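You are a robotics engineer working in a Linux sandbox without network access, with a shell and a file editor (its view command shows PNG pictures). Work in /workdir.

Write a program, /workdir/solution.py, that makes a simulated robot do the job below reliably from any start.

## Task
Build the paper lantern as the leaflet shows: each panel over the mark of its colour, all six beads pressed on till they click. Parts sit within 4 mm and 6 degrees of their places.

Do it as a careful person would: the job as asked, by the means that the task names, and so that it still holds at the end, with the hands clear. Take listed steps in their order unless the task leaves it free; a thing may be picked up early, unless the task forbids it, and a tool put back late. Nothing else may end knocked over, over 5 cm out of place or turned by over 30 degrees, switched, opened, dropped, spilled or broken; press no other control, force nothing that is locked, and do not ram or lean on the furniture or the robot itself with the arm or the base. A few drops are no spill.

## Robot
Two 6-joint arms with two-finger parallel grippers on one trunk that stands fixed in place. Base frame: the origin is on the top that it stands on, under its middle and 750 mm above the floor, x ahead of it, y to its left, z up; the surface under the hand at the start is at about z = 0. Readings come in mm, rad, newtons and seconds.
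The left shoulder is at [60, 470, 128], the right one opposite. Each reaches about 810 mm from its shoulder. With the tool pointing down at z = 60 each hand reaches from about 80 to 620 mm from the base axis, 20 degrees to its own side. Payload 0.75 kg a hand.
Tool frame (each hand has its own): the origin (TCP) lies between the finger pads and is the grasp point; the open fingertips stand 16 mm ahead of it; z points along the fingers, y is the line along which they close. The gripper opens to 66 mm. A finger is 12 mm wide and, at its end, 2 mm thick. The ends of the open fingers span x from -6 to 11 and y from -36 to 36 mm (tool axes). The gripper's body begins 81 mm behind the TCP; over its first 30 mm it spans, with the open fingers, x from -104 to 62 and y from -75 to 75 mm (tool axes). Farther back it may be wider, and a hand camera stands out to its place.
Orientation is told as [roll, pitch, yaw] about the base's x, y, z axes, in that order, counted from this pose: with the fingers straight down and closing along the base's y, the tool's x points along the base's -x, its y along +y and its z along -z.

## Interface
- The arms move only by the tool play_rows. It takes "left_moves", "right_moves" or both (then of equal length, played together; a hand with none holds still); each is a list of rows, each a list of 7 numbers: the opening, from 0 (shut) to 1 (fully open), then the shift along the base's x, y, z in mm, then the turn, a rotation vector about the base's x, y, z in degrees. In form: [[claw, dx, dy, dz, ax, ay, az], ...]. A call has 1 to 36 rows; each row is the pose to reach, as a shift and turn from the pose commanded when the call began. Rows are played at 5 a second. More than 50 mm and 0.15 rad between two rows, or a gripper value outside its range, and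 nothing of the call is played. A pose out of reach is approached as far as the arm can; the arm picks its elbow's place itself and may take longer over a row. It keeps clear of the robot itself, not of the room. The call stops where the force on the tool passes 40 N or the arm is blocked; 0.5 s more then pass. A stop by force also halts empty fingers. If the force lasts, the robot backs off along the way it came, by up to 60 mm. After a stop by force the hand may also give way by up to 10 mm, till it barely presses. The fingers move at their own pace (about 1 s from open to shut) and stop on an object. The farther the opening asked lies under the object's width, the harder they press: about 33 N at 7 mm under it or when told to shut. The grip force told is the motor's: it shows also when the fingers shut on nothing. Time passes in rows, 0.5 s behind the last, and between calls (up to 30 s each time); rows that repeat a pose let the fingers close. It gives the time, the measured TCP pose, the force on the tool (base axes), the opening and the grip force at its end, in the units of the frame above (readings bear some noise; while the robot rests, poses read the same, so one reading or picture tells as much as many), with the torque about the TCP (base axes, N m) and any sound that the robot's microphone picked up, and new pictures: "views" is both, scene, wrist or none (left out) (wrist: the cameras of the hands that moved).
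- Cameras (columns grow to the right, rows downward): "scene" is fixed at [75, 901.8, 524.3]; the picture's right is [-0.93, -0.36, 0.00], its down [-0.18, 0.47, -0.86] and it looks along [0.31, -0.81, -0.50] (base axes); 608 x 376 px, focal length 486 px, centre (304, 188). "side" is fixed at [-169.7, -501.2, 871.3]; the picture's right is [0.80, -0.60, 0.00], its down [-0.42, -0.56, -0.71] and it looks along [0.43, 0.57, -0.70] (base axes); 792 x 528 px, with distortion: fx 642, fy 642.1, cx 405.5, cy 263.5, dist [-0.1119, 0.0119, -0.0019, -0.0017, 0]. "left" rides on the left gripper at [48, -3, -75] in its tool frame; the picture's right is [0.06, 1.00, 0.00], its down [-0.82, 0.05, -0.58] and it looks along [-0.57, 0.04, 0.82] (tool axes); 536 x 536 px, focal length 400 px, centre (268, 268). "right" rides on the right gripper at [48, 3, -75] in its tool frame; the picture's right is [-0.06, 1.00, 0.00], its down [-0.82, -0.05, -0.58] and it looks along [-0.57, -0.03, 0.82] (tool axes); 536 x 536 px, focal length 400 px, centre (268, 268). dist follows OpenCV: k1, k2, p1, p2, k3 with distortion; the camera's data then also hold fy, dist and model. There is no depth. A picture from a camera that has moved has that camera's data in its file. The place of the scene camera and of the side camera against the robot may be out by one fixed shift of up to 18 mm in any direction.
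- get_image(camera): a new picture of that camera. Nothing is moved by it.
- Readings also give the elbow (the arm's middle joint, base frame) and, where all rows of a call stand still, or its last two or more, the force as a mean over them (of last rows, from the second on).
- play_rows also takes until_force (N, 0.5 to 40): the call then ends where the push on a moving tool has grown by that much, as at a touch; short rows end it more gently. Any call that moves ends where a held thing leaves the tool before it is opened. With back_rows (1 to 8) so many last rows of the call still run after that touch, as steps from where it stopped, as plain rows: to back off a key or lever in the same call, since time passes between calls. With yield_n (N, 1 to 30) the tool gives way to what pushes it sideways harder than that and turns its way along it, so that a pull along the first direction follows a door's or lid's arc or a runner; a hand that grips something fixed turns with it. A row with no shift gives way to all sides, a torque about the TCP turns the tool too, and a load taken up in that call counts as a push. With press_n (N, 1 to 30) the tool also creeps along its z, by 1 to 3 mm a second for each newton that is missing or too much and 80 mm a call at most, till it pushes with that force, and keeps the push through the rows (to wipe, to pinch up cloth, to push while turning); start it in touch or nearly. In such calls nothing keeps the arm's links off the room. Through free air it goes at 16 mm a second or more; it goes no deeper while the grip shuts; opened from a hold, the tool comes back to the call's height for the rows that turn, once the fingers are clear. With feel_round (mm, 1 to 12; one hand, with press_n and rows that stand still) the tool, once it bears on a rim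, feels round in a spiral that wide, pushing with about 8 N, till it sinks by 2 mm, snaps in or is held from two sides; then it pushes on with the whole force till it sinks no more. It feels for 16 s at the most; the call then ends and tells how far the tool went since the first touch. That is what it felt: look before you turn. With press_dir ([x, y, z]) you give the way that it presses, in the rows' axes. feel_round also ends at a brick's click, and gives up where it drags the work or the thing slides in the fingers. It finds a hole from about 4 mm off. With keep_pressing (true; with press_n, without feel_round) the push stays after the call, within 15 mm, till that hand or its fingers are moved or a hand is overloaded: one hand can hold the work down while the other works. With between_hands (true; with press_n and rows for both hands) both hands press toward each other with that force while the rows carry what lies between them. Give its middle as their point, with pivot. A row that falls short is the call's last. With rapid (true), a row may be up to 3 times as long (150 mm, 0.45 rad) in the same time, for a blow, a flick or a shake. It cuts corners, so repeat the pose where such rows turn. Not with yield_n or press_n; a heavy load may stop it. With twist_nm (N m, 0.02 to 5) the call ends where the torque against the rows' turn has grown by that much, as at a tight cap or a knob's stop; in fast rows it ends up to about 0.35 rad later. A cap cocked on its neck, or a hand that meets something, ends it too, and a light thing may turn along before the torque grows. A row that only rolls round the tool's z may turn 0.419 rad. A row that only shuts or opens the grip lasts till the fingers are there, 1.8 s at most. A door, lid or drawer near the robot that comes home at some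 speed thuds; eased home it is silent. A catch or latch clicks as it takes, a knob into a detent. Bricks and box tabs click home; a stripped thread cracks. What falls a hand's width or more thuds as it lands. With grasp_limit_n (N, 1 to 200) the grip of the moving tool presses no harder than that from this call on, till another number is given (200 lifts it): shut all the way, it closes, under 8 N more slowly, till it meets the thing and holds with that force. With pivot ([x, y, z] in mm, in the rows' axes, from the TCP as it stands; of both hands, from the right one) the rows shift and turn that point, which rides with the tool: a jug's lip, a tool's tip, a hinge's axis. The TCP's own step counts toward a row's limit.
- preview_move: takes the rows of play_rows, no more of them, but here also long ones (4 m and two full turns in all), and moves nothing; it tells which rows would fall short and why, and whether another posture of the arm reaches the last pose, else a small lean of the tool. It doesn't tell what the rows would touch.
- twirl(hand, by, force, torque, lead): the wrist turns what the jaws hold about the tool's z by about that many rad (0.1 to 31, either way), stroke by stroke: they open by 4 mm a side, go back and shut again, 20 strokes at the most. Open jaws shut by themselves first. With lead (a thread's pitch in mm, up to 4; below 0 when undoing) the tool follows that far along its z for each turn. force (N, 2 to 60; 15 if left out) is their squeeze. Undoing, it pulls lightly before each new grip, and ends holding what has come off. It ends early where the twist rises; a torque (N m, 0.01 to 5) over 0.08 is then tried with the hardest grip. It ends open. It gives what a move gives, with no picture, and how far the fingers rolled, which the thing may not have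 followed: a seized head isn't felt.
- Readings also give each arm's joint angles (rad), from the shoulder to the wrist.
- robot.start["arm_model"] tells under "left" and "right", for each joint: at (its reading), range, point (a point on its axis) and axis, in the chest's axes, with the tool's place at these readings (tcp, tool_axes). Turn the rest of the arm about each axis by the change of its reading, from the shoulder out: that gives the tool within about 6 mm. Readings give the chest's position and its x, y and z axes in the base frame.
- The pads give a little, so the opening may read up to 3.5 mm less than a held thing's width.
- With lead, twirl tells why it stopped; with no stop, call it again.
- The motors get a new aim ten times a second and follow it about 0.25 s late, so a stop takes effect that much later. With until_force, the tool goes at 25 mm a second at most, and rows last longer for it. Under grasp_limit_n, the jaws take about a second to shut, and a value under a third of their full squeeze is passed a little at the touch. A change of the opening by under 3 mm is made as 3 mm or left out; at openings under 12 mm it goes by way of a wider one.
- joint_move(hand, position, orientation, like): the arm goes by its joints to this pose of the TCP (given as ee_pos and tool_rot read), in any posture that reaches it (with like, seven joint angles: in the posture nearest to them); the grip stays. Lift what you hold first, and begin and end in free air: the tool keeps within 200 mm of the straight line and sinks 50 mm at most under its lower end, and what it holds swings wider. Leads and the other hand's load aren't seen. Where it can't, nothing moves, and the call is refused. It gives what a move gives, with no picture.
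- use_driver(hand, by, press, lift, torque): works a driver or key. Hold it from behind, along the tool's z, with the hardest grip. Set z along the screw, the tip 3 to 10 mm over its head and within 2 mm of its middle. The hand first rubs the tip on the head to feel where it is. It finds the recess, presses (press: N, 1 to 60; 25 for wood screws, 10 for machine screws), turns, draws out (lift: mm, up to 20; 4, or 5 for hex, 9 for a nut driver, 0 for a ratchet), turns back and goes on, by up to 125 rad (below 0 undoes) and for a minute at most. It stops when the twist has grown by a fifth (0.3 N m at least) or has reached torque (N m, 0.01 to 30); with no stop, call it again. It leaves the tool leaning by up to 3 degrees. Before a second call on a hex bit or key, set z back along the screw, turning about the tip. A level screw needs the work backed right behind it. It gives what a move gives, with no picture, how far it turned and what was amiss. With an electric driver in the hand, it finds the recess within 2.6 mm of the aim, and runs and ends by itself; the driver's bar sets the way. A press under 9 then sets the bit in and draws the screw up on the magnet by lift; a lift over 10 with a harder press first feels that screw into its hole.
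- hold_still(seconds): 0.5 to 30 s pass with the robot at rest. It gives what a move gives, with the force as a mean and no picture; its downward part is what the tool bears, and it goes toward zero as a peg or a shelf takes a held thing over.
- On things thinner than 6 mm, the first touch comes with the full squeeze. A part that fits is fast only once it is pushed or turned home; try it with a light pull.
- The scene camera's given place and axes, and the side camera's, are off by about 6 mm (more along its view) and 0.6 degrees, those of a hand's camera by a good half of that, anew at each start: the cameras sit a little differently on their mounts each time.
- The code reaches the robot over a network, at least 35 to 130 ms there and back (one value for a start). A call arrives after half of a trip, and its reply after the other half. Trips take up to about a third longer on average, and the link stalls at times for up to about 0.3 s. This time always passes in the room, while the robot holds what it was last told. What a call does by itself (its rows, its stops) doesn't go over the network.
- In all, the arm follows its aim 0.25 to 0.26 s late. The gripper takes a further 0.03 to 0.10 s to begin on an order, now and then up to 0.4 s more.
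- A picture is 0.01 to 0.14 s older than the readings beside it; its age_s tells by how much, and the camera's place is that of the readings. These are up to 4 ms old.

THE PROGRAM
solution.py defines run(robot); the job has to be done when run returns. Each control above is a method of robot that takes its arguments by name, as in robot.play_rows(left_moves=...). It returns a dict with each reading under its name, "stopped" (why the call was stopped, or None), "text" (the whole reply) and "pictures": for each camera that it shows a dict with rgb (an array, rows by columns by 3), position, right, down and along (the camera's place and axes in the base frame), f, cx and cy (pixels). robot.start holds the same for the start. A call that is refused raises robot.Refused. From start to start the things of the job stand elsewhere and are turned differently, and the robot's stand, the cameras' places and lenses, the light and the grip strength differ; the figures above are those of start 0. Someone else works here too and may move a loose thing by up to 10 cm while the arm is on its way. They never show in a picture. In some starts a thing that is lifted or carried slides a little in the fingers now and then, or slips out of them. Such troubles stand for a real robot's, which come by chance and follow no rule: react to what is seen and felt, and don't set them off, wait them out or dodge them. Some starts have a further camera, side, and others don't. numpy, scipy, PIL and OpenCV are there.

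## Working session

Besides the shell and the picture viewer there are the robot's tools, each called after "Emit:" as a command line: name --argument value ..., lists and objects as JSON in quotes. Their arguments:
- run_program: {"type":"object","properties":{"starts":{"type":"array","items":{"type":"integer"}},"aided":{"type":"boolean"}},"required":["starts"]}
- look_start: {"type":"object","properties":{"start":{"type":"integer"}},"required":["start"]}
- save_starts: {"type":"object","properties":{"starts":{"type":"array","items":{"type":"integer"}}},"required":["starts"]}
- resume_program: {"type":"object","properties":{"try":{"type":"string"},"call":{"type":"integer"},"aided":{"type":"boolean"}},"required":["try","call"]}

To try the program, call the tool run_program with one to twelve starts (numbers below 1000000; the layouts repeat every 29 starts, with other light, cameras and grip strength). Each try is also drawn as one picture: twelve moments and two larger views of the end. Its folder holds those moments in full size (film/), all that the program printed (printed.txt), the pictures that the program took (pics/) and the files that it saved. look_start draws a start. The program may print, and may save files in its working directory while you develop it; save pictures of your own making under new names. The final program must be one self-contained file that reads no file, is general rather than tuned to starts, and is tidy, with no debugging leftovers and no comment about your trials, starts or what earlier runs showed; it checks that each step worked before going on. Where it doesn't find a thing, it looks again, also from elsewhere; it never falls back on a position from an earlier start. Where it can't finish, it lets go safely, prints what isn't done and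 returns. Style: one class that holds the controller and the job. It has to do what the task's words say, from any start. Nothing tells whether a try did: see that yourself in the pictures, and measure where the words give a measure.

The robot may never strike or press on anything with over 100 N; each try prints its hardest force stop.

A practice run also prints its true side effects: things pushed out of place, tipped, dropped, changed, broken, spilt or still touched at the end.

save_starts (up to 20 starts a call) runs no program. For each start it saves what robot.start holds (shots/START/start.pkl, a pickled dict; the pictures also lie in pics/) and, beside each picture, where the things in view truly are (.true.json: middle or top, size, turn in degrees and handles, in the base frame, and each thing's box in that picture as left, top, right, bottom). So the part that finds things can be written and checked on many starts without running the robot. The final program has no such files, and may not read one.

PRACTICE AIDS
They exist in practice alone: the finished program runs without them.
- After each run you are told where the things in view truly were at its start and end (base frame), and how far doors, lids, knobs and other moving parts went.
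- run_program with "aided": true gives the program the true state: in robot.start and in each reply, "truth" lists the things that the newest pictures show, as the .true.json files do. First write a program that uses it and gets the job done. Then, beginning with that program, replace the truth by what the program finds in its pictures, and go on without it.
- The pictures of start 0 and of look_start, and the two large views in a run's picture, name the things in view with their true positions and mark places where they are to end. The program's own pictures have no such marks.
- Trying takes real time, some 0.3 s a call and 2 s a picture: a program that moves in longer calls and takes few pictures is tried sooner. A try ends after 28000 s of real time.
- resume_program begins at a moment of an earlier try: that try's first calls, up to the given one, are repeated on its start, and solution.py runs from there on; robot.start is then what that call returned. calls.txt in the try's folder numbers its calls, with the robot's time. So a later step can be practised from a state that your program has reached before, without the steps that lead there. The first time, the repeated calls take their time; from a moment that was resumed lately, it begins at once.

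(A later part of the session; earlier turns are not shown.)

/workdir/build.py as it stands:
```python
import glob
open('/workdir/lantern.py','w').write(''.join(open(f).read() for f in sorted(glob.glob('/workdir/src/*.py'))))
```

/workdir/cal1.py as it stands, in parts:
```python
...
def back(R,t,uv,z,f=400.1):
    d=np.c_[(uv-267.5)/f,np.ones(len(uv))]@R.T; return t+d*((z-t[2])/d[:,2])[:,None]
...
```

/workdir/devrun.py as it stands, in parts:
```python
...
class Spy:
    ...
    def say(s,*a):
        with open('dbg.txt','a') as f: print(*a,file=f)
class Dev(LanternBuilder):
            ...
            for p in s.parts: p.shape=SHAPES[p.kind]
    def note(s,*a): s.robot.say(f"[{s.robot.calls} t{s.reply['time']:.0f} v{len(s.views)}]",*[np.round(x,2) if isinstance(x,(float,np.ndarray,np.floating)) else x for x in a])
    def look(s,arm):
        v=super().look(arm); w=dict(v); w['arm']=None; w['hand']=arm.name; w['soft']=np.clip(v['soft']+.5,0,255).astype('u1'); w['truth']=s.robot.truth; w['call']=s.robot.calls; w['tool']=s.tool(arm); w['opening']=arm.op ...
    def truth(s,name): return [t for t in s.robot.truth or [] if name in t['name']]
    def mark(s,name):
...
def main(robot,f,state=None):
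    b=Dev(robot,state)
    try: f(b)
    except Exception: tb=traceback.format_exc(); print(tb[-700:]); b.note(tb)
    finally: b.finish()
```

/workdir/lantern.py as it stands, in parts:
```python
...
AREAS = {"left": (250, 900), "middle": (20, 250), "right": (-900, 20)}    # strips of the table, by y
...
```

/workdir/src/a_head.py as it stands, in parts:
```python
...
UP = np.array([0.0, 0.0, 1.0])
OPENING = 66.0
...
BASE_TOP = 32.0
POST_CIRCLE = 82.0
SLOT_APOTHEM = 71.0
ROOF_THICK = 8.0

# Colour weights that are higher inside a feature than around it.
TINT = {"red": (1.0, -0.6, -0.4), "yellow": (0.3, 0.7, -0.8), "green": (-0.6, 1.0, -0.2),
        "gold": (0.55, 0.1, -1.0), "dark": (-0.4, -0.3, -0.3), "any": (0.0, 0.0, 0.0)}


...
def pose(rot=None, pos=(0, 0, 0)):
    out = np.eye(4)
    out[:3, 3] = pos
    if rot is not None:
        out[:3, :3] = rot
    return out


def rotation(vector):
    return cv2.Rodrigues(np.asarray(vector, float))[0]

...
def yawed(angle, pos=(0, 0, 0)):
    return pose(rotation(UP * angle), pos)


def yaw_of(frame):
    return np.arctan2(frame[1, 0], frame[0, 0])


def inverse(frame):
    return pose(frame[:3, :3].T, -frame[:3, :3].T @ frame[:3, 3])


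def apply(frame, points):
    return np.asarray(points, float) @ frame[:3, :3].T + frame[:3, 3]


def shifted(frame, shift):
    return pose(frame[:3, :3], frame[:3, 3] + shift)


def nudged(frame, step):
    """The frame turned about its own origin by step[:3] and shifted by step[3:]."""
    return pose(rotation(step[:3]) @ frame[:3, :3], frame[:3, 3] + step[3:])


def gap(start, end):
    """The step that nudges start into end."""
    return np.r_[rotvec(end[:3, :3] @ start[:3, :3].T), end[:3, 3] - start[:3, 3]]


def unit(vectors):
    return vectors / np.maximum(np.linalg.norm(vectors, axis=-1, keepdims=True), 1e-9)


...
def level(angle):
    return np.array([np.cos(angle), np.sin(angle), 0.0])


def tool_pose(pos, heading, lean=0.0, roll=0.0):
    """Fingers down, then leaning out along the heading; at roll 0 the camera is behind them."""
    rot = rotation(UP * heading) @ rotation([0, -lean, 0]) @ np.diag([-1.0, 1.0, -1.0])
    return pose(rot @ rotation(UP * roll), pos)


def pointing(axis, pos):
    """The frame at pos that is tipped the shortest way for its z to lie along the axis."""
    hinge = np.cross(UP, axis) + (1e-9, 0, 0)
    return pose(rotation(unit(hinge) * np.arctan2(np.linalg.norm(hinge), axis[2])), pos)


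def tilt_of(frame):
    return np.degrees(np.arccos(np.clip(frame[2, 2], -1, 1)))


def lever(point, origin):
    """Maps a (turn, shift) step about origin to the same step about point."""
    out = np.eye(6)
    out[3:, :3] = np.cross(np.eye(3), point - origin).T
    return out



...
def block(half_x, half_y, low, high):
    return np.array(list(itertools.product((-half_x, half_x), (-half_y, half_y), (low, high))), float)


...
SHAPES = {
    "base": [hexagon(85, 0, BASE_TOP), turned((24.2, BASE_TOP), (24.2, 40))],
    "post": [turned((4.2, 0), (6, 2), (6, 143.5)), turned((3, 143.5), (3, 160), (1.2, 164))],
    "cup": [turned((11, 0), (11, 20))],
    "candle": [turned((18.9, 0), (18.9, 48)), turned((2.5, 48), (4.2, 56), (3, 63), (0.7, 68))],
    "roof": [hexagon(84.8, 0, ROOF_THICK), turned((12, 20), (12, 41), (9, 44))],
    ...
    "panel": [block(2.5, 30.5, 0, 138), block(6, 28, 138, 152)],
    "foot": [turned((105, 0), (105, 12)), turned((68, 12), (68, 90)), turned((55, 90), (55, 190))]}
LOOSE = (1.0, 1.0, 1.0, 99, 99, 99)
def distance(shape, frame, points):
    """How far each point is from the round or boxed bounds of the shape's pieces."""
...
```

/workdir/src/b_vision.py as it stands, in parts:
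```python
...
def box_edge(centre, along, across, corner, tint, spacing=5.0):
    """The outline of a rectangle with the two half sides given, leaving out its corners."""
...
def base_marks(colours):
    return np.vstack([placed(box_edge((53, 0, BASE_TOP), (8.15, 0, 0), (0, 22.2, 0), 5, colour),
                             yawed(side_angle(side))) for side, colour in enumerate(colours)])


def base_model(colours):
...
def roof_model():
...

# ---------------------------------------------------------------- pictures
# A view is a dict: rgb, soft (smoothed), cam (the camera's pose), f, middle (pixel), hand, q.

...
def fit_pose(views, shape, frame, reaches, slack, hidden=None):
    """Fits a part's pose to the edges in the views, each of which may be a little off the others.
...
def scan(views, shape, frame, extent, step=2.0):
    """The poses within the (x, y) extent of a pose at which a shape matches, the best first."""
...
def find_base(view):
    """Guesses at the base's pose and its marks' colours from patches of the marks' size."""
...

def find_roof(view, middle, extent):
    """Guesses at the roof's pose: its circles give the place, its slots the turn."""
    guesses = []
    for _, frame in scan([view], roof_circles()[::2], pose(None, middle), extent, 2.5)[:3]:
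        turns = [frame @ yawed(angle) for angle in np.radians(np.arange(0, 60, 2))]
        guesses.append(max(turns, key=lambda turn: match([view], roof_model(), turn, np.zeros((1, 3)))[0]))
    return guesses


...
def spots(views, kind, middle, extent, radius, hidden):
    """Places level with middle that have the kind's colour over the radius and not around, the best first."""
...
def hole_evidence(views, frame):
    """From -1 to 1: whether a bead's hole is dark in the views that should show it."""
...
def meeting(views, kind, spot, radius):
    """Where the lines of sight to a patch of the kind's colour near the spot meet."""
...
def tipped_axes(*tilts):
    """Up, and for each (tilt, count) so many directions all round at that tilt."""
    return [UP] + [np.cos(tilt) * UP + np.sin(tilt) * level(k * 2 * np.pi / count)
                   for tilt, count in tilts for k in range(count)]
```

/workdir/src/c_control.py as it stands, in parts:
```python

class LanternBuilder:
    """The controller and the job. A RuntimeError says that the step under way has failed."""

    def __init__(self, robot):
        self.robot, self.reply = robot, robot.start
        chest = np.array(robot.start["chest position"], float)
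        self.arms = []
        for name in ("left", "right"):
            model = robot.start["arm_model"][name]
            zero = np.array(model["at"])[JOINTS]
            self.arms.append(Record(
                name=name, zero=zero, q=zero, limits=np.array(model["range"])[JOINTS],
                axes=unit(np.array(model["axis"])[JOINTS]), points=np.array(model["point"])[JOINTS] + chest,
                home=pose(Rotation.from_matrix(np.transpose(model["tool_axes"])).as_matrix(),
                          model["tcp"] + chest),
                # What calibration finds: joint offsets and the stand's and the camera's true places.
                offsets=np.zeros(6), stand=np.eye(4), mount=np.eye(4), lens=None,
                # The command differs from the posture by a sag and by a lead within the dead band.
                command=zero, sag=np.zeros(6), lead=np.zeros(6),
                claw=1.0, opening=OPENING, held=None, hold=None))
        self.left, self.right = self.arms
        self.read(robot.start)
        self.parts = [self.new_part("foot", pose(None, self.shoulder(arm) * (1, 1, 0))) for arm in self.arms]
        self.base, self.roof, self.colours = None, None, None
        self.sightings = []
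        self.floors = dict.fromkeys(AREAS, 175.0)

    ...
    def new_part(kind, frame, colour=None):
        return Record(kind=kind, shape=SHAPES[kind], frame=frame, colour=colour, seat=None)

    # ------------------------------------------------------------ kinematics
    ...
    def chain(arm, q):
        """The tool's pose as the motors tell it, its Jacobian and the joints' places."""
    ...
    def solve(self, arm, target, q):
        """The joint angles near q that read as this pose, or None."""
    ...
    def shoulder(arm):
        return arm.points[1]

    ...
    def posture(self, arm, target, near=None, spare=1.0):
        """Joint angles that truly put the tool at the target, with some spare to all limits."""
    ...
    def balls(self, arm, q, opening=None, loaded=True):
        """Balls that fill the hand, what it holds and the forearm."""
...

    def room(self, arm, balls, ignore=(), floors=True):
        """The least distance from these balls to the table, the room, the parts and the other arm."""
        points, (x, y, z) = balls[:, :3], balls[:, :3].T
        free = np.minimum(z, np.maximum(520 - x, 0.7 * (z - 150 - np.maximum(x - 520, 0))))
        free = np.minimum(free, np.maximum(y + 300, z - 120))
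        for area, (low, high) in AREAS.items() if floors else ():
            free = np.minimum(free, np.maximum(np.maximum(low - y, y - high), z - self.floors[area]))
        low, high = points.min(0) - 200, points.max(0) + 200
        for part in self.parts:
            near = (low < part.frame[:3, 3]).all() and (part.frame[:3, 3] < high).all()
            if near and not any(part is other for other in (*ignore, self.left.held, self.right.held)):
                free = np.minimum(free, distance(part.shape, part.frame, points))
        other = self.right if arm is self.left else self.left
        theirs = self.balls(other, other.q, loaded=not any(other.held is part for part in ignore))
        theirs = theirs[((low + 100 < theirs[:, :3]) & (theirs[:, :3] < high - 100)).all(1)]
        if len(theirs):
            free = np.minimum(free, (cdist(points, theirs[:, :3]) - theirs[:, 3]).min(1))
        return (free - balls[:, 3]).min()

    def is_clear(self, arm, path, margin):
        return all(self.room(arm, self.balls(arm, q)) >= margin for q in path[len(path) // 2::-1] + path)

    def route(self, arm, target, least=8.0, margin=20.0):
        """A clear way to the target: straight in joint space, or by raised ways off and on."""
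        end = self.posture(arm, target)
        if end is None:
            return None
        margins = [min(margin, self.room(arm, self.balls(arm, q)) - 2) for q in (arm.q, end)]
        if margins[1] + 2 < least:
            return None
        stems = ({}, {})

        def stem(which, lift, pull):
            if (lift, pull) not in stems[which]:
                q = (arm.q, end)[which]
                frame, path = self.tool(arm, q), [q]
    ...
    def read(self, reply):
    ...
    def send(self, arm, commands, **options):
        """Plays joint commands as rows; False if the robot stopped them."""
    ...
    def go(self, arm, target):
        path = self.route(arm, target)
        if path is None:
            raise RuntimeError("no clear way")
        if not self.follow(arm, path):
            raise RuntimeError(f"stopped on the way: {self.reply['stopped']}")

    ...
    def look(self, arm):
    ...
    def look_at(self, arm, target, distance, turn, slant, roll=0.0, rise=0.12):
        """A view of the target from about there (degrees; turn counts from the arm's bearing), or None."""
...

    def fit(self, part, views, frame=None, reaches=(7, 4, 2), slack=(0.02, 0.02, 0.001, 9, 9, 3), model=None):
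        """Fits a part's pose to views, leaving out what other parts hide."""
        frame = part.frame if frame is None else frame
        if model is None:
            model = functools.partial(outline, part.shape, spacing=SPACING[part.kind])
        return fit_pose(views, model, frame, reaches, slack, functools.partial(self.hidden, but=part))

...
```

View /workdir/v/a.png

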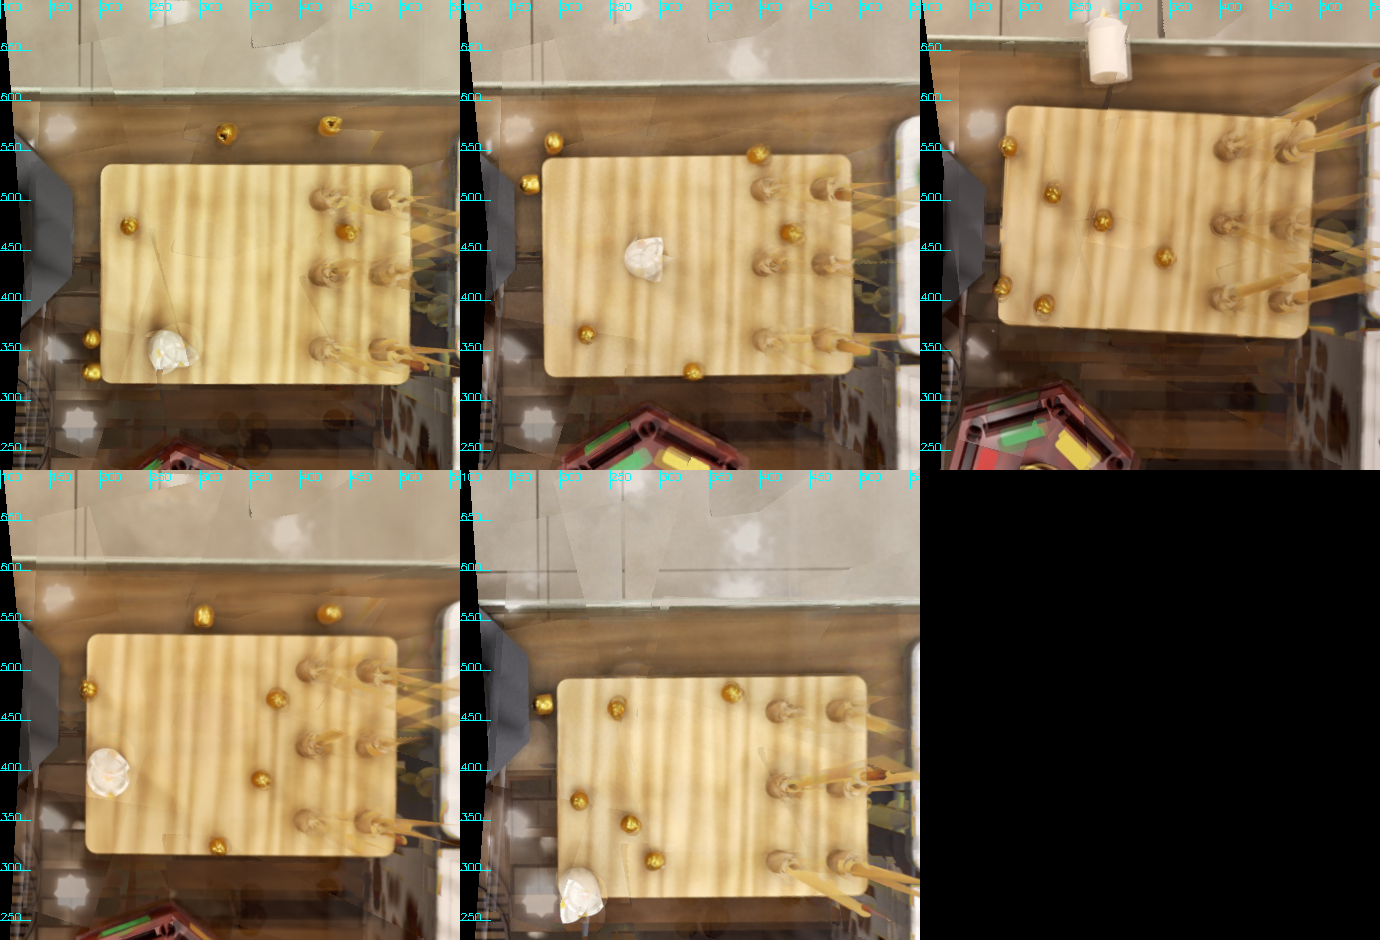

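```bash
cd /workdir; python3 - <<'E'
import re
a=open('src/a_head.py').read()
a=a.replace('''    "foot": [turned''','''    "board": [block(155, 110, 0, BOARD_TOP)],
    "foot": [turned''')
a=a.replace('''ROOF_THICK = 8.0
''','''ROOF_THICK = 8.0
BOARD_TOP = 8.0
HOLE_FLOOR = 8.0
POST_SHOULDER = 143.5
WIDTH = {"post": 12.0, "candle": 37.8, "roof": 24.0, "bead": 17.8, "panel": 12.0}    # where it is gripped
''')
a=a.replace('''def nudged(frame, step):''','''def raised(frame, height):
    return shifted(frame, UP * height)


def backed(frame, distance):
    """The tool's pose drawn back along its fingers."""
    return shifted(frame, -distance * frame[:3, 2])


def nudged(frame, step):''')
a=a.replace("    return out\n\n\n\n# ---","    return out\n\n\n# ---")
open('src/a_head.py','w').write(a)

b=open('src/b_vision.py').read()
b=b.replace('''# ---------------------------------------------------------------- pictures
''','''MODELS = {"post": post_model, "candle": candle_model, "bead": bead_model, "roof": roof_model(),
          "board": box_edge(BOARD_TOP * UP, (155, 0, 0), (0, 110, 0), 14, "any", 8)}


# ---------------------------------------------------------------- pictures
''')
b=b.replace("[:3]]\n\n\n\ndef find_roof","[:3]]\n\n\ndef find_roof")
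open('src/b_vision.py','w').write(b)

c=open('src/c_control.py').read()
i=c.index("    def fit(self, part, views")
c=c[:i]+'''    def see(self, arm, target, *looks):
        """Those of the views that can be had."""
        return [view for view in (self.look_at(arm, target, *look) for look in looks) if view]

    def fit(self, part, views, frame=None, reaches=(7, 4, 2), slack=(0.02, 0.02, 0.02, 9, 9, 3), model=None):
        """Fits a part's pose to views, leaving out what other parts hide."""
        if model is None:
            model = base_model(self.colours) if part.kind == "base" else MODELS[part.kind]
        return fit_pose(views, model, part.frame if frame is None else frame, reaches, slack,
                        functools.partial(self.hidden, but=part))

    # ------------------------------------------------------------ calibration

    def calibrate(self):
        """Fits joint offsets, stands, camera mounts and the landmarks' poses to all sightings."""
        spread = np.r_[np.radians([0.4, 0.5, 0.5, 3, 3, 0.3]), np.radians([0.3, 0.3, 0.1]), 1, 1, 2,
                       np.radians([0.4, 0.4, 0.4]), 4, 4, 4]
        prior = 1 / np.concatenate([spread, spread] + [mark.slack for mark in self.marks]) ** 2
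        for _ in range(4):
            state = [np.r_[arm.offsets, gap(np.eye(4), arm.stand), gap(np.eye(4), arm.mount)]
                     for arm in self.arms]
            normal, pull = np.diag(prior), -prior * np.r_[state[0], state[1], np.zeros(len(prior) - 36)]
            for arm, q, mark, seen, covariance in self.sightings:
                camera = self.camera(arm, q)
                measured = camera @ seen
                spin = np.kron(np.eye(2), camera[:3, :3])
                tool, jacobian, _ = self.chain(arm, q + arm.offsets)
                rows = np.zeros((6, len(prior)))
                first, place = 0 if arm is self.left else 18, measured[:3, 3]
                rows[:, first:first + 18] = np.hstack([lever(place, tool[:3, 3]) @ jacobian,
                                                       lever(place, np.zeros(3)),
                                                       lever(place, camera[:3, 3]) @ spin])
                rows[:, 36 + 6 * mark:42 + 6 * mark] = -np.eye(6)
                error = gap(measured, self.marks[mark].frame)
                weight = np.linalg.inv(spin @ covariance @ spin.T + np.diag([1e-6] * 3 + [0.12] * 3))
                weight /= 1 + error @ weight @ error / 40
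                normal += rows.T @ weight @ rows
                pull += rows.T @ weight @ error
            step = np.linalg.solve(normal, pull)
            for arm, change in zip(self.arms, step[:36].reshape(2, 18)):
                arm.offsets = arm.offsets + change[:6]
                arm.stand = nudged(arm.stand, change[6:12])
                arm.mount = nudged(arm.mount, change[12:])
            for mark, change in zip(self.marks, step[36:].reshape(-1, 6)):
                mark.frame = nudged(mark.frame, change)

    def add_sighting(self, view, part, fit):
        """Calibrates with one more view of a part; a part that has moved is a new landmark."""
        known = sum(sighting[0] is view["arm"] for sighting in self.sightings)
        moved = np.linalg.norm(gap(part.frame, fit.frame) * (80, 80, 80, 1, 1, 1))
        if part.mark is None or moved > (45 if known < 2 else 15 if known < 5 else 8):
            part.mark = len(self.marks)
            if part is self.base:
                self.marks.append(Record(frame=yawed(yaw_of(fit.frame), fit.frame[:3, 3] * (1, 1, 0)),
                                         slack=(1e-5, 1e-5, 1, 99, 99, 1e-3)))
            else:
                self.marks.append(Record(frame=fit.frame, slack=(0.05, 0.05, 1, 99, 99, 20)))
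        spin = np.kron(np.eye(2), view["cam"][:3, :3])
        covariance = spin.T @ np.linalg.inv(fit.information + 1e-6 * np.eye(6)) @ spin
        self.sightings.append((view["arm"], view["q"], part.mark, inverse(view["cam"]) @ fit.frame, covariance))
        self.calibrate()
        part.frame = self.marks[part.mark].frame
        for other in self.parts:
            if other.seat is not None:
                other.frame = self.base.frame @ other.seat

    def sight_base(self, view):
        """Whether this view shows the base; if so, it is added to the sightings."""
        guesses = [(self.base.frame, self.colours)] if self.base else []
        for frame, colours in itertools.chain(guesses, find_base(view)):
            frame = self.fit(self.base, [view], frame, (10, 6, 4), LOOSE, base_marks(colours)).frame
            fit = self.fit(self.base, [view], frame, (3, 2), LOOSE, base_model(colours))
            if fit.share > 0.45 and fit.good > 100:
                if not self.base:
                    self.base, self.colours = self.add_part("base", fit.frame), colours
                fit.frame = min((fit.frame @ yawed(k * np.pi / 3) for k in range(6) if colours[k] == self.colours[0]),
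                                key=lambda turn: abs(gap(turn, self.base.frame)[2]))
                self.add_sighting(view, self.base, fit)
                return True
        return False

    def sight_roof(self, view, middle):
        """Whether this view shows the loose roof; if so, it is added to the sightings."""
        for search in (False, True) if self.roof else (True,):
            for frame in find_roof(view, middle, (120, 160)) if search else [self.roof.frame]:
                frame = self.fit(self.roof, [view], frame, (10, 6, 4), LOOSE, roof_model()[96:]).frame
                fit = self.fit(self.roof, [view], frame, (3, 2), LOOSE, roof_model())
                if fit.share > 0.45 and fit.good > 100:
                    self.roof = self.roof or self.add_part("roof", fit.frame)
                    fit.frame = min((fit.frame @ yawed(k * np.pi / 3) for k in range(6)),
                                    key=lambda turn: abs(gap(turn, self.roof.frame)[2]))
                    self.add_sighting(view, self.roof, fit)
                    return True
        return False
'''
c=c.replace('''        self.parts = [self.new_part("foot", pose(None, self.shoulder(arm) * (1, 1, 0))) for arm in self.arms]
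        self.base, self.roof, self.colours = None, None, None
        self.sightings = []
''','''        self.parts = [self.new_part("foot", pose(None, self.shoulder(arm) * (1, 1, 0))) for arm in self.arms]
        self.base, self.roof, self.board, self.colours = None, None, None, None
        self.marks, self.sightings = [], []
''')
c=c.replace('''        return Record(kind=kind, shape=SHAPES[kind], frame=frame, colour=colour, seat=None)
''','''        """A part; once it is built in, seat is its pose on the base."""
        return Record(kind=kind, shape=SHAPES[kind], frame=frame, colour=colour, seat=None, mark=None)

    def add_part(self, kind, frame, colour=None):
        self.parts.append(self.new_part(kind, frame, colour))
        return self.parts[-1]

    def loose(self, kind):
        return [part for part in self.parts if part.kind == kind and part.seat is None]

    def seated(self, kind):
        return [part for part in self.parts if part.kind == kind and part.seat is not None]

    def forget(self, parts):
        self.parts = [part for part in self.parts if not any(part is other for other in parts)]
''')
c=c.replace('''    def room(self, arm, balls, ignore=(), floors=True):
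        """The least distance from these balls to the table, the room, the parts and the other arm."""''','''    def room(self, arm, balls, ignore=(), floors=True):
        """Each ball's distance from the table, the room, the parts and the other arm."""''')
c=c.replace("        return (free - balls[:, 3]).min()\n","        return free - balls[:, 3]\n")
c=c.replace("all(self.room(arm, self.balls(arm, q)) >= margin for","all(self.room(arm, self.balls(arm, q)).min() >= margin for")
c=c.replace("min(margin, self.room(arm, self.balls(arm, q)) - 2)","min(margin, self.room(arm, self.balls(arm, q)).min() - 2)")
c=c.replace("        low, high = points.min(0) - 200, points.max(0) + 200\n","        low, high = points.min(0) - 220, points.max(0) + 220\n")
open('src/c_control.py','w').write(c)
E
cat > src/d_find.py <<'E'

    # ------------------------------------------------------------ finding the parts

    def park(self, arm):
        side = np.sign(self.shoulder(arm)[1])
        self.go(arm, tool_pose((300, 400 * side, 300), 0.0))

    def start_up(self):
        """Raises the hands and learns where their cameras ride."""
        for arm in self.arms:
            self.send(arm, [arm.command] * 2)
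            self.look(arm)
            height = self.tool(arm)[2, 3]
            if height < 280:
                self.slide(arm, raised(self.tool(arm), 290 - height), step=30.0)
        self.park(self.right)

    def survey_base(self):
        """Finds the base, and calibrates both arms on it."""
        for middle in ((260, 160, 20), (300, 60, 20), (300, 280, 20), (380, 160, 20)):
            if any(self.sight_base(view) for view in self.see(self.left, middle, (400, 0, 15))):
                break
        else:
            raise RuntimeError("base not found")
        self.floors["middle"] = 50.0
        looks = ((self.left, ((260, 0, 5), (250, 60, 25, 40), (250, 70, 20, -30), (300, 0, 45), (250, -60, 25, 30),
                              (260, -70, 15, -50), (210, 0, 10))),
                 (self.right, ((300, 0, 45), (330, -25, 45, 40), (330, 25, 45, -40))))
        for arm, arm_looks in looks:
            seen = sum(self.sight_base(view) for look in arm_looks
                       for view in self.see(arm, apply(self.base.frame, 20 * UP), look))
            self.park(arm)
            if seen <= len(arm_looks) / 2:
                raise RuntimeError(f"the {arm.name} camera does not see the base")

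    def survey_posts(self):
        """Finds the posts that stand in their cups."""
        self.forget(self.loose("post"))
        wanted = 6 - len(self.seated("post"))
        middle = np.array([430, self.base.frame[1, 3] + 265, BOARD_TOP])
        self.floors["left"] = 175.0
        views = self.see(self.left, middle + 72 * UP, (340, 0, 35), (330, 45, 35), (330, -45, 35))
        guesses = scan(views, functools.partial(outline, SHAPES["post"], spacing=8), pose(None, middle), (100, 160))
        fits = [fit_pose(views, post_model, frame, (4, 2), (0.02, 0.02, 0.001, 9, 9, 3)) for _, frame in guesses[:14]]
        for fit in sorted(fits, key=lambda fit: -fit.share):
            posts = self.loose("post")
            if len(posts) < wanted and fit.share > 0.3 and all(apart(fit.frame, post.frame) > 30 for post in posts):
                self.add_part("post", fit.frame)
                self.add_part("cup", pose(None, (*fit.frame[:2, 3], BOARD_TOP)))
        if len(self.loose("post")) == wanted:
            self.floors["left"] = 85.0

    def survey_board(self):
        """Finds the board and the places near it that look like the candle and the beads."""
        self.forget(self.loose("candle") + self.loose("bead"))
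        self.floors["left"] = 85.0
        middle = np.array([320, self.base.frame[1, 3] + 270, 0])
        views = [view for x, y, turn in ((-70, -110, 30), (-50, 10, 0), (-70, 150, -30), (50, 100, 0), (50, -90, 0))
                 for view in self.see(self.left, middle + (x, y, 10), (330, turn, 12, 0, 0.2))]
        guesses = [scan(views, MODELS["board"][::3], yawed(turn, middle + (20, 0, 0)), (60, 80), 3.0)[0]
                   for turn in (-0.07, -0.035, 0, 0.035, 0.07)]
        fit = self.fit(self.board, views, max(guesses, key=lambda guess: guess[0])[1], (8, 4, 2),
                       (1e-4, 1e-4, 0.1, 20, 20, 0.1), MODELS["board"])
        if fit.share < 0.3:
            raise RuntimeError("board not found")
        self.board = self.board or self.add_part("board", fit.frame)
        self.board.frame = fit.frame
        for kind, wanted, radius, height in (("candle", 1, 19, 35), ("bead", 6, 9, 14)):
            wanted -= len(self.seated(kind))
            for _, spot in spots(views, kind, middle + height * UP, (220, 260), radius, self.hidden)[:wanted]:
                self.add_part(kind, pose(None, spot - MIDDLE[kind] * UP))
        self.floors["left"] = 30.0

    def identify(self, part):
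        """Looks closely at a candle or a bead for how it stands or lies; False if none is there."""
        is_bead = part.kind == "bead"
        spot, near = apply(part.frame, MIDDLE[part.kind] * UP), 150 if is_bead else 200
        views = self.see(self.left, spot, (near, 0, 12), (near, -60, 42), (near, 60, 42))
        spot = meeting(views, part.kind, spot, WIDTH[part.kind] / 2)
        axes = tipped_axes((1.5, 10), (2.2, 8), (2.8, 3)) if is_bead else tipped_axes((0.26, 4), (1.57, 12))
        fits = [self.fit(part, views, pointing(axis, spot - MIDDLE[part.kind] * axis), (12, 8, 5, 3, 2, 2),
                         (0.3, 0.3, 0.3, 9, 9, 9)) for axis in axes]
        fit = max(fits, key=lambda fit: fit.share + is_bead * 0.2 * hole_evidence(views, fit.frame))
        if is_bead and tilt_of(fit.frame) < 14:
            fit = self.fit(part, views, pose(None, fit.frame[:3, 3]), (4, 2, 2), (1e-4, 1e-4, 1e-4, 9, 9, 9))
        part.frame = pointing(fit.frame[:3, 2], fit.frame[:3, 3])
        return fit.share > 0.4
E
cat > src/e_hand.py <<'E'

    # ------------------------------------------------------------ taking and placing

    def fitness(self, arm, frames, opening, part):
        """How good these poses of the open hand are: their room, less a little for a twisted wrist."""
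        postures = [self.posture(arm, frame) for frame in frames]
        if any(q is None for q in postures):
            return -np.inf
        room = np.min([self.room(arm, self.balls(arm, q, opening, False), (part,), False) for q in postures], 0)
        if room.min() < 1:
            return -np.inf
        return -3 * np.log(np.exp(-room / 3).sum() + 0.02) - abs(postures[0][3]) - abs(postures[0][5])

    def best_seat(self, arm, part, hold, seats, rise):
        """The fitness and the pose of the best of these seats for a part that is held so."""
        tools = [seat @ inverse(hold) for seat in seats]
        scores = [self.fitness(arm, (tool, raised(tool, rise)), SPREAD[part.kind], part) for tool in tools]
        return max(scores), seats[np.argmax(scores)]

    def plan(self, arm, part, holds, turns, seats, rise):
        """The best grasp, as seen from the part, from which it can be put on one of the seats.

        holds are (cost, tool pose in the part's frame); each may be turned about the part's z."""
        best, best_score = None, -np.inf
        for cost, hold in sorted(holds, key=lambda item: item[0]):
            if 12 - cost < best_score:
                break
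            grasps = [yawed(turn) @ hold for turn in turns]
            tools = [part.frame @ grasp for grasp in grasps]
            scores = [self.fitness(arm, (tool, backed(tool, 20), backed(tool, 50)), SPREAD[part.kind], part)
                      for tool in tools]
            for k in np.argsort(scores)[:-4:-1]:
                if scores[k] - cost > best_score:
                    score = min(scores[k], self.best_seat(arm, part, inverse(grasps[k]), seats, rise)[0]) - cost
                    if score > best_score:
                        best, best_score = grasps[k], score
        return best_score, best

    def take(self, arm, part, grasp, hover, lift):
        """Looks at the part once more, grips it and lifts it."""
        arm.claw = SPREAD[part.kind] / OPENING
        self.go(arm, backed(part.frame @ grasp, hover))
        fit = self.fit(part, [self.look(arm)], slack=(0.02, 0.02, 0.01, 6, 6, 0.5))
        if fit.share < 0.4:
            raise Lost(part)
        part.frame = fit.frame
        tool = part.frame @ grasp
        self.settle(arm, backed(tool, 16), tool[:3, 2])
        if not self.slide(arm, tool, step=6.0, touching=True):
            raise RuntimeError(f"the fingers met something at the {part.kind}")
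        if abs(self.grip(arm, 0) + 1.5 - WIDTH[part.kind]) > 3.5:
            raise Lost(part)
        arm.held, arm.hold = part, inverse(self.tool(arm)) @ part.frame
        self.slide(arm, raised(self.tool(arm), lift), step=10.0)
        self.check_hold(arm)

    def check_hold(self, arm):
        """Measures how the part sits in the fingers; gives the view."""
        view = self.look(arm)
        fit = self.fit(arm.held, [view], None, (14, 8, 4, 2), (0.05, 0.05, 0.05, 5, 5, 5))
        arm.hold, arm.held.frame = inverse(self.tool(arm)) @ fit.frame, fit.frame
        return view

    def lower(self, arm, seat, engage):
        """Lowers what is held to its seat, which takes it from that height on; False if it catches."""
        tool = seat @ inverse(arm.hold)
        self.settle(arm, raised(tool, engage + 4), -UP, arm.hold[:3, 3])
        for height in sorted({max(engage - 7, -1.5), -1.5}, reverse=True):
            moved = self.slide(arm, raised(tool, height), step=5.0, touching=True)
            if not moved or arm.held.frame[2, 3] - seat[2, 3] > max(height, 0) + 3.5:
                self.slide(arm, raised(tool, engage + 15))
                return False
        return True

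    def release(self, arm, back):
        """Opens the fingers and draws them back."""
        part, tool = arm.held, self.tool(arm)
        arm.held = None
        self.grip(arm, SPREAD[part.kind])
        self.slide(arm, backed(tool, back), step=10.0)

    def base_in(self, view):
        """The base's pose as this very view shows it."""
        fit = self.fit(self.base, [view], None, (4, 2), (1e-4, 1e-4, 0.01, 3, 3, 0.3))
        return fit.frame

    def put(self, arm, seats, engage):
        """Puts what is held on the best of these seats on the base."""
        part = arm.held
        score, seat = self.best_seat(arm, part, arm.hold, [self.base.frame @ seat for seat in seats], engage + 20)
        if score == -np.inf:
            raise RuntimeError(f"no room to place the {part.kind}")
        seat = inverse(self.base.frame) @ seat
        self.go(arm, raised(self.base.frame @ seat @ inverse(arm.hold), engage + 20))
        for _ in range(3):
            if self.lower(arm, self.base_in(self.check_hold(arm)) @ seat, engage):
                break
        else:
            raise RuntimeError(f"the {part.kind} does not go in")
        self.release(arm, 55)
        part.seat, part.frame = seat, self.base.frame @ seat
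E
cat > src/f_job.py <<'E'

    # ------------------------------------------------------------ the steps

    def set_post(self, hole):
        arm = self.left
        seats = [yawed(turn, hole) for turn in ALL_ROUND]
        post = min(self.loose("post"), key=lambda post: np.linalg.norm(post.frame[:3, 3] - self.base.frame[:3, 3]))
        holds = [(abs(lean) / 2, tool_pose(136 * UP, 0, np.radians(lean))) for lean in (0, 10, 20)]
        _, grasp = self.plan(arm, post, holds, ALL_ROUND, [self.base.frame @ seat for seat in seats], 44)
        self.take(arm, post, grasp, 60, 45)
        self.put(arm, seats, BASE_TOP - HOLE_FLOOR)

    def far_first(self, places):
        """These places on the base, the farthest from the left shoulder first."""
        return sorted(places, key=lambda place: -np.linalg.norm(apply(self.base.frame, place) - self.shoulder(self.left)))
E
python3 - <<'E'
a=open('/workdir/src/a_head.py').read()
a=a.replace('''# Colour weights''','''SPREAD = {"post": 34.0, "candle": 58.0, "roof": 48.0, "bead": 30.0, "panel": 28.0}    # the fingers' gap around it
MIDDLE = {"candle": 24.0, "bead": 9.0}
ALL_ROUND = np.radians(np.arange(0, 360, 15))

# Colour weights''').replace('# where it is gripped\n\nSPREAD','# where it is gripped\nSPREAD')
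a=a.replace('''def unit(vectors):''','''def apart(first, second):
    return np.linalg.norm(first[:3, 3] - second[:3, 3])


def unit(vectors):''')
open('/workdir/src/a_head.py','w').write(a)
c=open('/workdir/src/c_control.py').read()
c=c.replace('''
class LanternBuilder:''','''

class Lost(RuntimeError):
    pass


class LanternBuilder:''',1)
open('/workdir/src/c_control.py','w').write(c)
d=open('/workdir/devrun.py').read()
d=d.replace('''    def truth(s,name)''','''    quiet=False
    def fit(s,part,views,frame=None,*a,**k):
        f=super().fit(part,views,frame,*a,**k)
        if part is not None and not s.quiet:
            g=gap(part.frame,f.frame); s.note('  fit',part.kind,len(views),'share %.2f good %.0f'%(f.share,f.good),np.degrees(g[:3]).round(1),g[3:].round(1))
        return f
    def hush(s,name,*a,**k):
        q=s.quiet; s.quiet=True
        try: return getattr(LanternBuilder,name)(s,*a,**k)
        finally: s.quiet=q
    def identify(s,part,*a,**k):
        r=s.hush('identify',part,*a,**k); s.note('identify',part.kind,r,part.frame[:3,3].round(1),'tilt %.0f'%tilt_of(part.frame)); return r
    def sight_base(s,v): r=s.hush('sight_base',v); return r or s.note('NO BASE')
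    def sight_roof(s,v,*a): r=s.hush('sight_roof',v,*a); return r or s.note('NO ROOF')
    def settle(s,arm,*a,**k):
        c=s.robot.calls; m=super().settle(arm,*a,**k); s.note('  settle %.2f in %d'%(m,s.robot.calls-c)); return m
    def slide(s,arm,target,*a,**k):
        r=super().slide(arm,target,*a,**k)
        if k.get('touching'): s.note('  slide lag',(s.tool(arm)-target)[:3,3].round(1),s.reply[arm.name+'_ft_force'],'open',arm.opening)
        return r
    def grip(s,arm,w,**k):
        r=super().grip(arm,w,**k); s.note('  grip',arm.name,w,'->',r,s.reply[arm.name+'_grasp_force']); return r
    def plan(s,arm,part,*a,**k):
        t=time.process_time(); r=super().plan(arm,part,*a,**k); s.note('plan',arm.name,part.kind,part.frame[:3,3].round(),'score %.1f'%r[0],'lean',r[1] is not None and round(180-tilt_of(r[1])),'cpu %.1f'%(time.process_time()-t)); return r
    def truth(s,name)''')
d=d.replace("s.robot.say(f\"[{s.robot.calls} t","s.robot.say(f\"[{s.robot.calls} t")
open('/workdir/devrun.py','w').write(d)
E
python3 build.py; cat > solution.py <<'E'
import sys; sys.path.insert(0,'/workdir')
from devrun import *
def job(b):
    b.start_up(); b.survey_base(); b.survey_posts(); b.mark('surveyed')
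    for hole in b.far_first([POST_CIRCLE*level(k*np.pi/3)+HOLE_FLOOR*UP for k in range(6)]):
        b.set_post(hole)
    b.mark('posts')
    b.survey_board(); b.note([(p.kind,p.frame[:3,3].round().tolist()) for p in b.parts if p.kind in('bead','candle','board')])
    b.identify(b.loose('candle')[0])
def run(robot): main(robot,job)
E
python3 -c "import lantern"
```

```text
(no output)
```

Emit:
run_program --starts '[0]' --aided true

```text
start 0: the program ran to its end; ended at 78 s after 48 calls; force stops 0; side effects: pl post5 is still touched; picture: runs/020_start0/film.png
truly, at the start (base frame, mm): lantern base middle [234.0, 203.0, 20.0], turned -173.0 degrees; bamboo post middle [470.0, 505.0, 90.0], turned -90.0 degrees; bamboo post middle [470.0, 430.0, 90.0], turned -90.0 degrees; bamboo post middle [470.0, 355.0, 90.0], turned -90.0 degrees; bamboo post middle [410.0, 505.0, 90.0], turned -90.0 degrees; bamboo post middle [410.0, 430.0, 90.0], turned -90.0 degrees; bamboo post middle [410.0, 355.0, 90.0], turned -90.0 degrees; battery candle middle [300.0, 439.0, 42.0], turned -79.0 degrees; lantern roof middle [239.0, -147.0, 30.0], turned 104.0 degrees; red lantern panel middle [468.0, -69.0, 84.0], turned -90.0 degrees; yellow lantern panel middle [422.0, -69.0, 84.0], turned -90.0 degrees; green lantern panel middle [376.0, -69.0, 84.0], turned -90.0 degrees; red lantern panel middle [422.0, -159.0, 84.0], turned -90.0 degrees; yellow lantern panel middle [376.0, -159.0, 84.0], turned -90.0 degrees; green lantern panel middle [468.0, -159.0, 84.0], turned -90.0 degrees; gold bead middle [358.0, 330.0, 18.0], turned 153.0 degrees
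truly, at the end (base frame, mm): lantern base middle [234.0, 203.0, 20.0], turned -173.0 degrees; bamboo post middle [470.0, 505.0, 90.0], turned -90.0 degrees; bamboo post middle [470.0, 430.0, 90.0], turned -90.0 degrees; bamboo post middle [470.0, 355.0, 90.0], turned -90.0 degrees; bamboo post middle [410.0, 505.0, 90.0], turned -90.0 degrees; bamboo post middle [410.0, 430.0, 90.0], turned -90.0 degrees; bamboo post middle [410.0, 355.0, 134.0], turned -90.0 degrees; battery candle middle [300.0, 439.0, 42.0], turned -79.0 degrees; lantern roof middle [239.0, -147.0, 30.0], turned 104.0 degrees; red lantern panel middle [468.0, -69.0, 84.0], turned -90.0 degrees; yellow lantern panel middle [422.0, -69.0, 84.0], turned -90.0 degrees; green lantern panel middle [376.0, -69.0, 84.0], turned -90.0 degrees; red lantern panel middle [422.0, -159.0, 84.0], turned -90.0 degrees; yellow lantern panel middle [376.0, -159.0, 84.0], turned -90.0 degrees; green lantern panel middle [468.0, -159.0, 84.0], turned -90.0 degrees; gold bead middle [358.0, 330.0, 18.0], turned 152.0 degrees
Traceback (most recent call last):
  File "/workdir/devrun.py", line 69, in main
    try: f(b)
         ~^^^
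  File "solution.py", line 6, in job
    b.set_post(hole)
    ~~~~~~~~~~^^^^^^
  File "/workdir/lantern.py", line 1225, in set_post
    self.put(arm, seats, BASE_TOP - HOLE_FLOOR)
    ~~~~~~~~^^^^^^^^^^^^^^^^^^^^^^^^^^^^^^^^^^^
  File "/workdir/lantern.py", line 1207, in put
    self.go(arm, raised(self.base.frame @ seat @ inverse(arm.hold), engage + 20))
    ~~~~~~~^^^^^^^^^^^^^^^^^^^^^^^^^^^^^^^^^^^^^^^^^^^^^^^^^^^^^^^^^^^^^^^^^^^^^^
  File "/workdir/lantern.py", line 840, in go
    raise RuntimeError("no clear way")
RuntimeError: no clear way
```

```bash
cd /workdir; cut -c1-170 runs/020_start0/dbg.txt
```

```text
[36 t60 v16] CHECKPOINT surveyed
[36 t60 v16] plan left post [412. 349.   9.] score 11.6 lean 0 cpu 0.3
[38 t64 v17]   fit post 1 share 0.68 good 44 [-0.1 -0.2  0. ] [ 1.5 -0.2 -0. ]
[44 t73 v17]   settle 0.84 in 6
[45 t75 v17]   slide lag [ 0.8 -0.8 -1.1] [1.0, 0.6, 2.4] open 34.0
[46 t76 v17]   grip left 0 -> 10.6 32.9
[48 t78 v18]   fit post 1 share 0.79 good 65 [-0.1 -0.7 -0.1] [ 2.   0.1 -1. ]
[48 t78 v18] Traceback (most recent call last):
  File "/workdir/devrun.py", line 69, in main
    try: f(b)
         ~^^^
  File "solution.py", line 6, in job
    b.set_post(hole)
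    ~~~~~~~~~~^^^^^^
  File "/workdir/lantern.py", line 1225, in set_post
    self.put(arm, seats, BASE_TOP - HOLE_FLOOR)
    ~~~~~~~~^^^^^^^^^^^^^^^^^^^^^^^^^^^^^^^^^^^
  File "/workdir/lantern.py", line 1207, in put
    self.go(arm, raised(self.base.frame @ seat @ inverse(arm.hold), engage + 20))
    ~~~~~~~^^^^^^^^^^^^^^^^^^^^^^^^^^^^^^^^^^^^^^^^^^^^^^^^^^^^^^^^^^^^^^^^^^^^^^
  File "/workdir/lantern.py", line 840, in go
    raise RuntimeError("no clear way")
RuntimeError: no clear way

[48 t78 v18] CHECKPOINT end
```

```bash
cd /workdir; python3 - <<'E'
c=open('src/c_control.py').read()
i=c.index("    def room(self"); j=c.index("    def route(self")
c=c[:i]+'''    def room(self, arm, balls, ignore=()):
        """Each ball's distance from the table, the room, the parts and the other arm."""
        points, (x, y, z) = balls[:, :3], balls[:, :3].T
        free = np.minimum(z, np.maximum(520 - x, 0.7 * (z - 150 - np.maximum(x - 520, 0))))
        free = np.minimum(free, np.maximum(y + 300, z - 120))
        low, high = points.min(0) - 220, points.max(0) + 220
        for part in self.parts:
            near = (low < part.frame[:3, 3]).all() and (part.frame[:3, 3] < high).all()
            if near and not any(part is other for other in (*ignore, self.left.held, self.right.held)):
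                free = np.minimum(free, distance(part.shape, part.frame, points))
        other = self.other(arm)
        theirs = self.balls(other, other.q, loaded=not any(other.held is part for part in ignore))
        theirs = theirs[((low + 120 < theirs[:, :3]) & (theirs[:, :3] < high - 120)).all(1)]
        if len(theirs):
            free = np.minimum(free, (cdist(points, theirs[:, :3]) - theirs[:, 3]).min(1))
        return free - balls[:, 3]

    def headroom(self, balls):
        """Each ball's distance from the space in which unknown things may stand."""
        _, y, z, radius = balls.T
        free = np.min([np.maximum(np.maximum(low - y, y - high), z - self.floors[area])
                       for area, (low, high) in AREAS.items()], 0)
        if self.base:
            free = np.maximum(free, 120 - np.linalg.norm(balls[:, :2] - self.base.frame[:2, 3], axis=1))
        return free - radius

    def clearances(self, arm, q):
        balls = self.balls(arm, q)
        return np.array([self.room(arm, balls).min(), self.headroom(balls).min()])

    def is_clear(self, arm, path, margins):
        return all((self.clearances(arm, q) >= margins).all() for q in path[len(path) // 2:] + path[:len(path) // 2])

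'''+c[j:]
c=c.replace('''        margins = [min(margin, self.room(arm, self.balls(arm, q)).min() - 2) for q in (arm.q, end)]
        if margins[1] + 2 < least:''','''        margins = [np.minimum(margin, self.clearances(arm, q) - 2) for q in (arm.q, end)]
        if margins[1].min() + 2 < least:''')
c=c.replace('''    def loose(self, kind):''','''    def other(self, arm):
        return self.right if arm is self.left else self.left

    def loose(self, kind):''')
open('src/c_control.py','w').write(c)
e=open('src/e_hand.py').read()
e=e.replace("(part,), False) for q","(part,)) for q")
open('src/e_hand.py','w').write(e)
d=open('src/d_find.py').read()
d=d.replace('self.floors["middle"] = 50.0','self.floors["middle"] = 30.0')
open('src/d_find.py','w').write(d)
d=open('devrun.py').read()
d=d.replace("print(tb[-700:]); b.note(tb)","print(tb[-120:]); b.note(' < '.join(reversed([l.split(' in ')[-1].strip()+':'+l.split('line ')[1].split(',')[0] for l in tb.split('\\n') if l.startswith('  File')])),tb.split('\\n')[-2])")
open('devrun.py','w').write(d)
E
python3 build.py; cat > solution.py <<'E'
import sys; sys.path.insert(0,'/workdir')
from devrun import *
def job(b):
    b.floors['middle']=30
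    for hole in b.far_first([POST_CIRCLE*level(k*np.pi/3)+HOLE_FLOOR*UP for k in range(6)]):
        b.set_post(hole)
    b.mark('posts')
    b.survey_board(); b.note([(p.kind,p.frame[:3,3].round().tolist()) for p in b.parts if p.kind in('bead','candle','board')])
    b.identify(b.loose('candle')[0])
def run(robot): main(robot,job)
E
python3 -c "import lantern"
```

```text
(no output)
```

Emit:
resume_program --try "020_start0" --call 36 --aided true

```text
start 0: the program ran to its end; ended at 283 s after 135 calls; force stops 0; side effects: none; picture: runs/021_start0/film.png
truly, at the start (base frame, mm): lantern base middle [234.0, 203.0, 20.0], turned -173.0 degrees; bamboo post middle [470.0, 505.0, 90.0], turned -90.0 degrees; bamboo post middle [470.0, 430.0, 90.0], turned -90.0 degrees; bamboo post middle [470.0, 355.0, 90.0], turned -90.0 degrees; bamboo post middle [410.0, 505.0, 90.0], turned -90.0 degrees; bamboo post middle [410.0, 430.0, 90.0], turned -90.0 degrees; bamboo post middle [410.0, 355.0, 90.0], turned -90.0 degrees; battery candle middle [300.0, 439.0, 42.0], turned -79.0 degrees; lantern roof middle [239.0, -147.0, 30.0], turned 104.0 degrees; red lantern panel middle [468.0, -69.0, 84.0], turned -90.0 degrees; yellow lantern panel middle [422.0, -69.0, 84.0], turned -90.0 degrees; green lantern panel middle [376.0, -69.0, 84.0], turned -90.0 degrees; red lantern panel middle [422.0, -159.0, 84.0], turned -90.0 degrees; yellow lantern panel middle [376.0, -159.0, 84.0], turned -90.0 degrees; green lantern panel middle [468.0, -159.0, 84.0], turned -90.0 degrees; gold bead middle [358.0, 330.0, 18.0], turned 153.0 degrees
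truly, at the end (base frame, mm): lantern base middle [234.0, 203.0, 20.0], turned -173.0 degrees; bamboo post middle [185.0, 268.0, 90.0], turned -145.0 degrees; bamboo post middle [153.0, 193.0, 90.0], turned -160.0 degrees; bamboo post middle [202.0, 127.0, 90.0], turned -160.0 degrees; bamboo post middle [266.0, 278.0, 90.0], turned -130.0 degrees; bamboo post middle [315.0, 212.0, 90.0], turned -118.0 degrees; bamboo post middle [283.0, 137.0, 90.0], turned -130.0 degrees; battery candle middle [300.0, 439.0, 42.0], turned -79.0 degrees; lantern roof middle [239.0, -147.0, 30.0], turned 104.0 degrees; red lantern panel middle [468.0, -69.0, 84.0], turned -90.0 degrees; yellow lantern panel middle [422.0, -69.0, 84.0], turned -90.0 degrees; green lantern panel middle [376.0, -69.0, 84.0], turned -90.0 degrees; red lantern panel middle [422.0, -159.0, 84.0], turned -90.0 degrees; yellow lantern panel middle [376.0, -159.0, 84.0], turned -90.0 degrees; green lantern panel middle [468.0, -159.0, 84.0], turned -90.0 degrees; gold bead middle [358.0, 330.0, 18.0], turned 153.0 degrees
```

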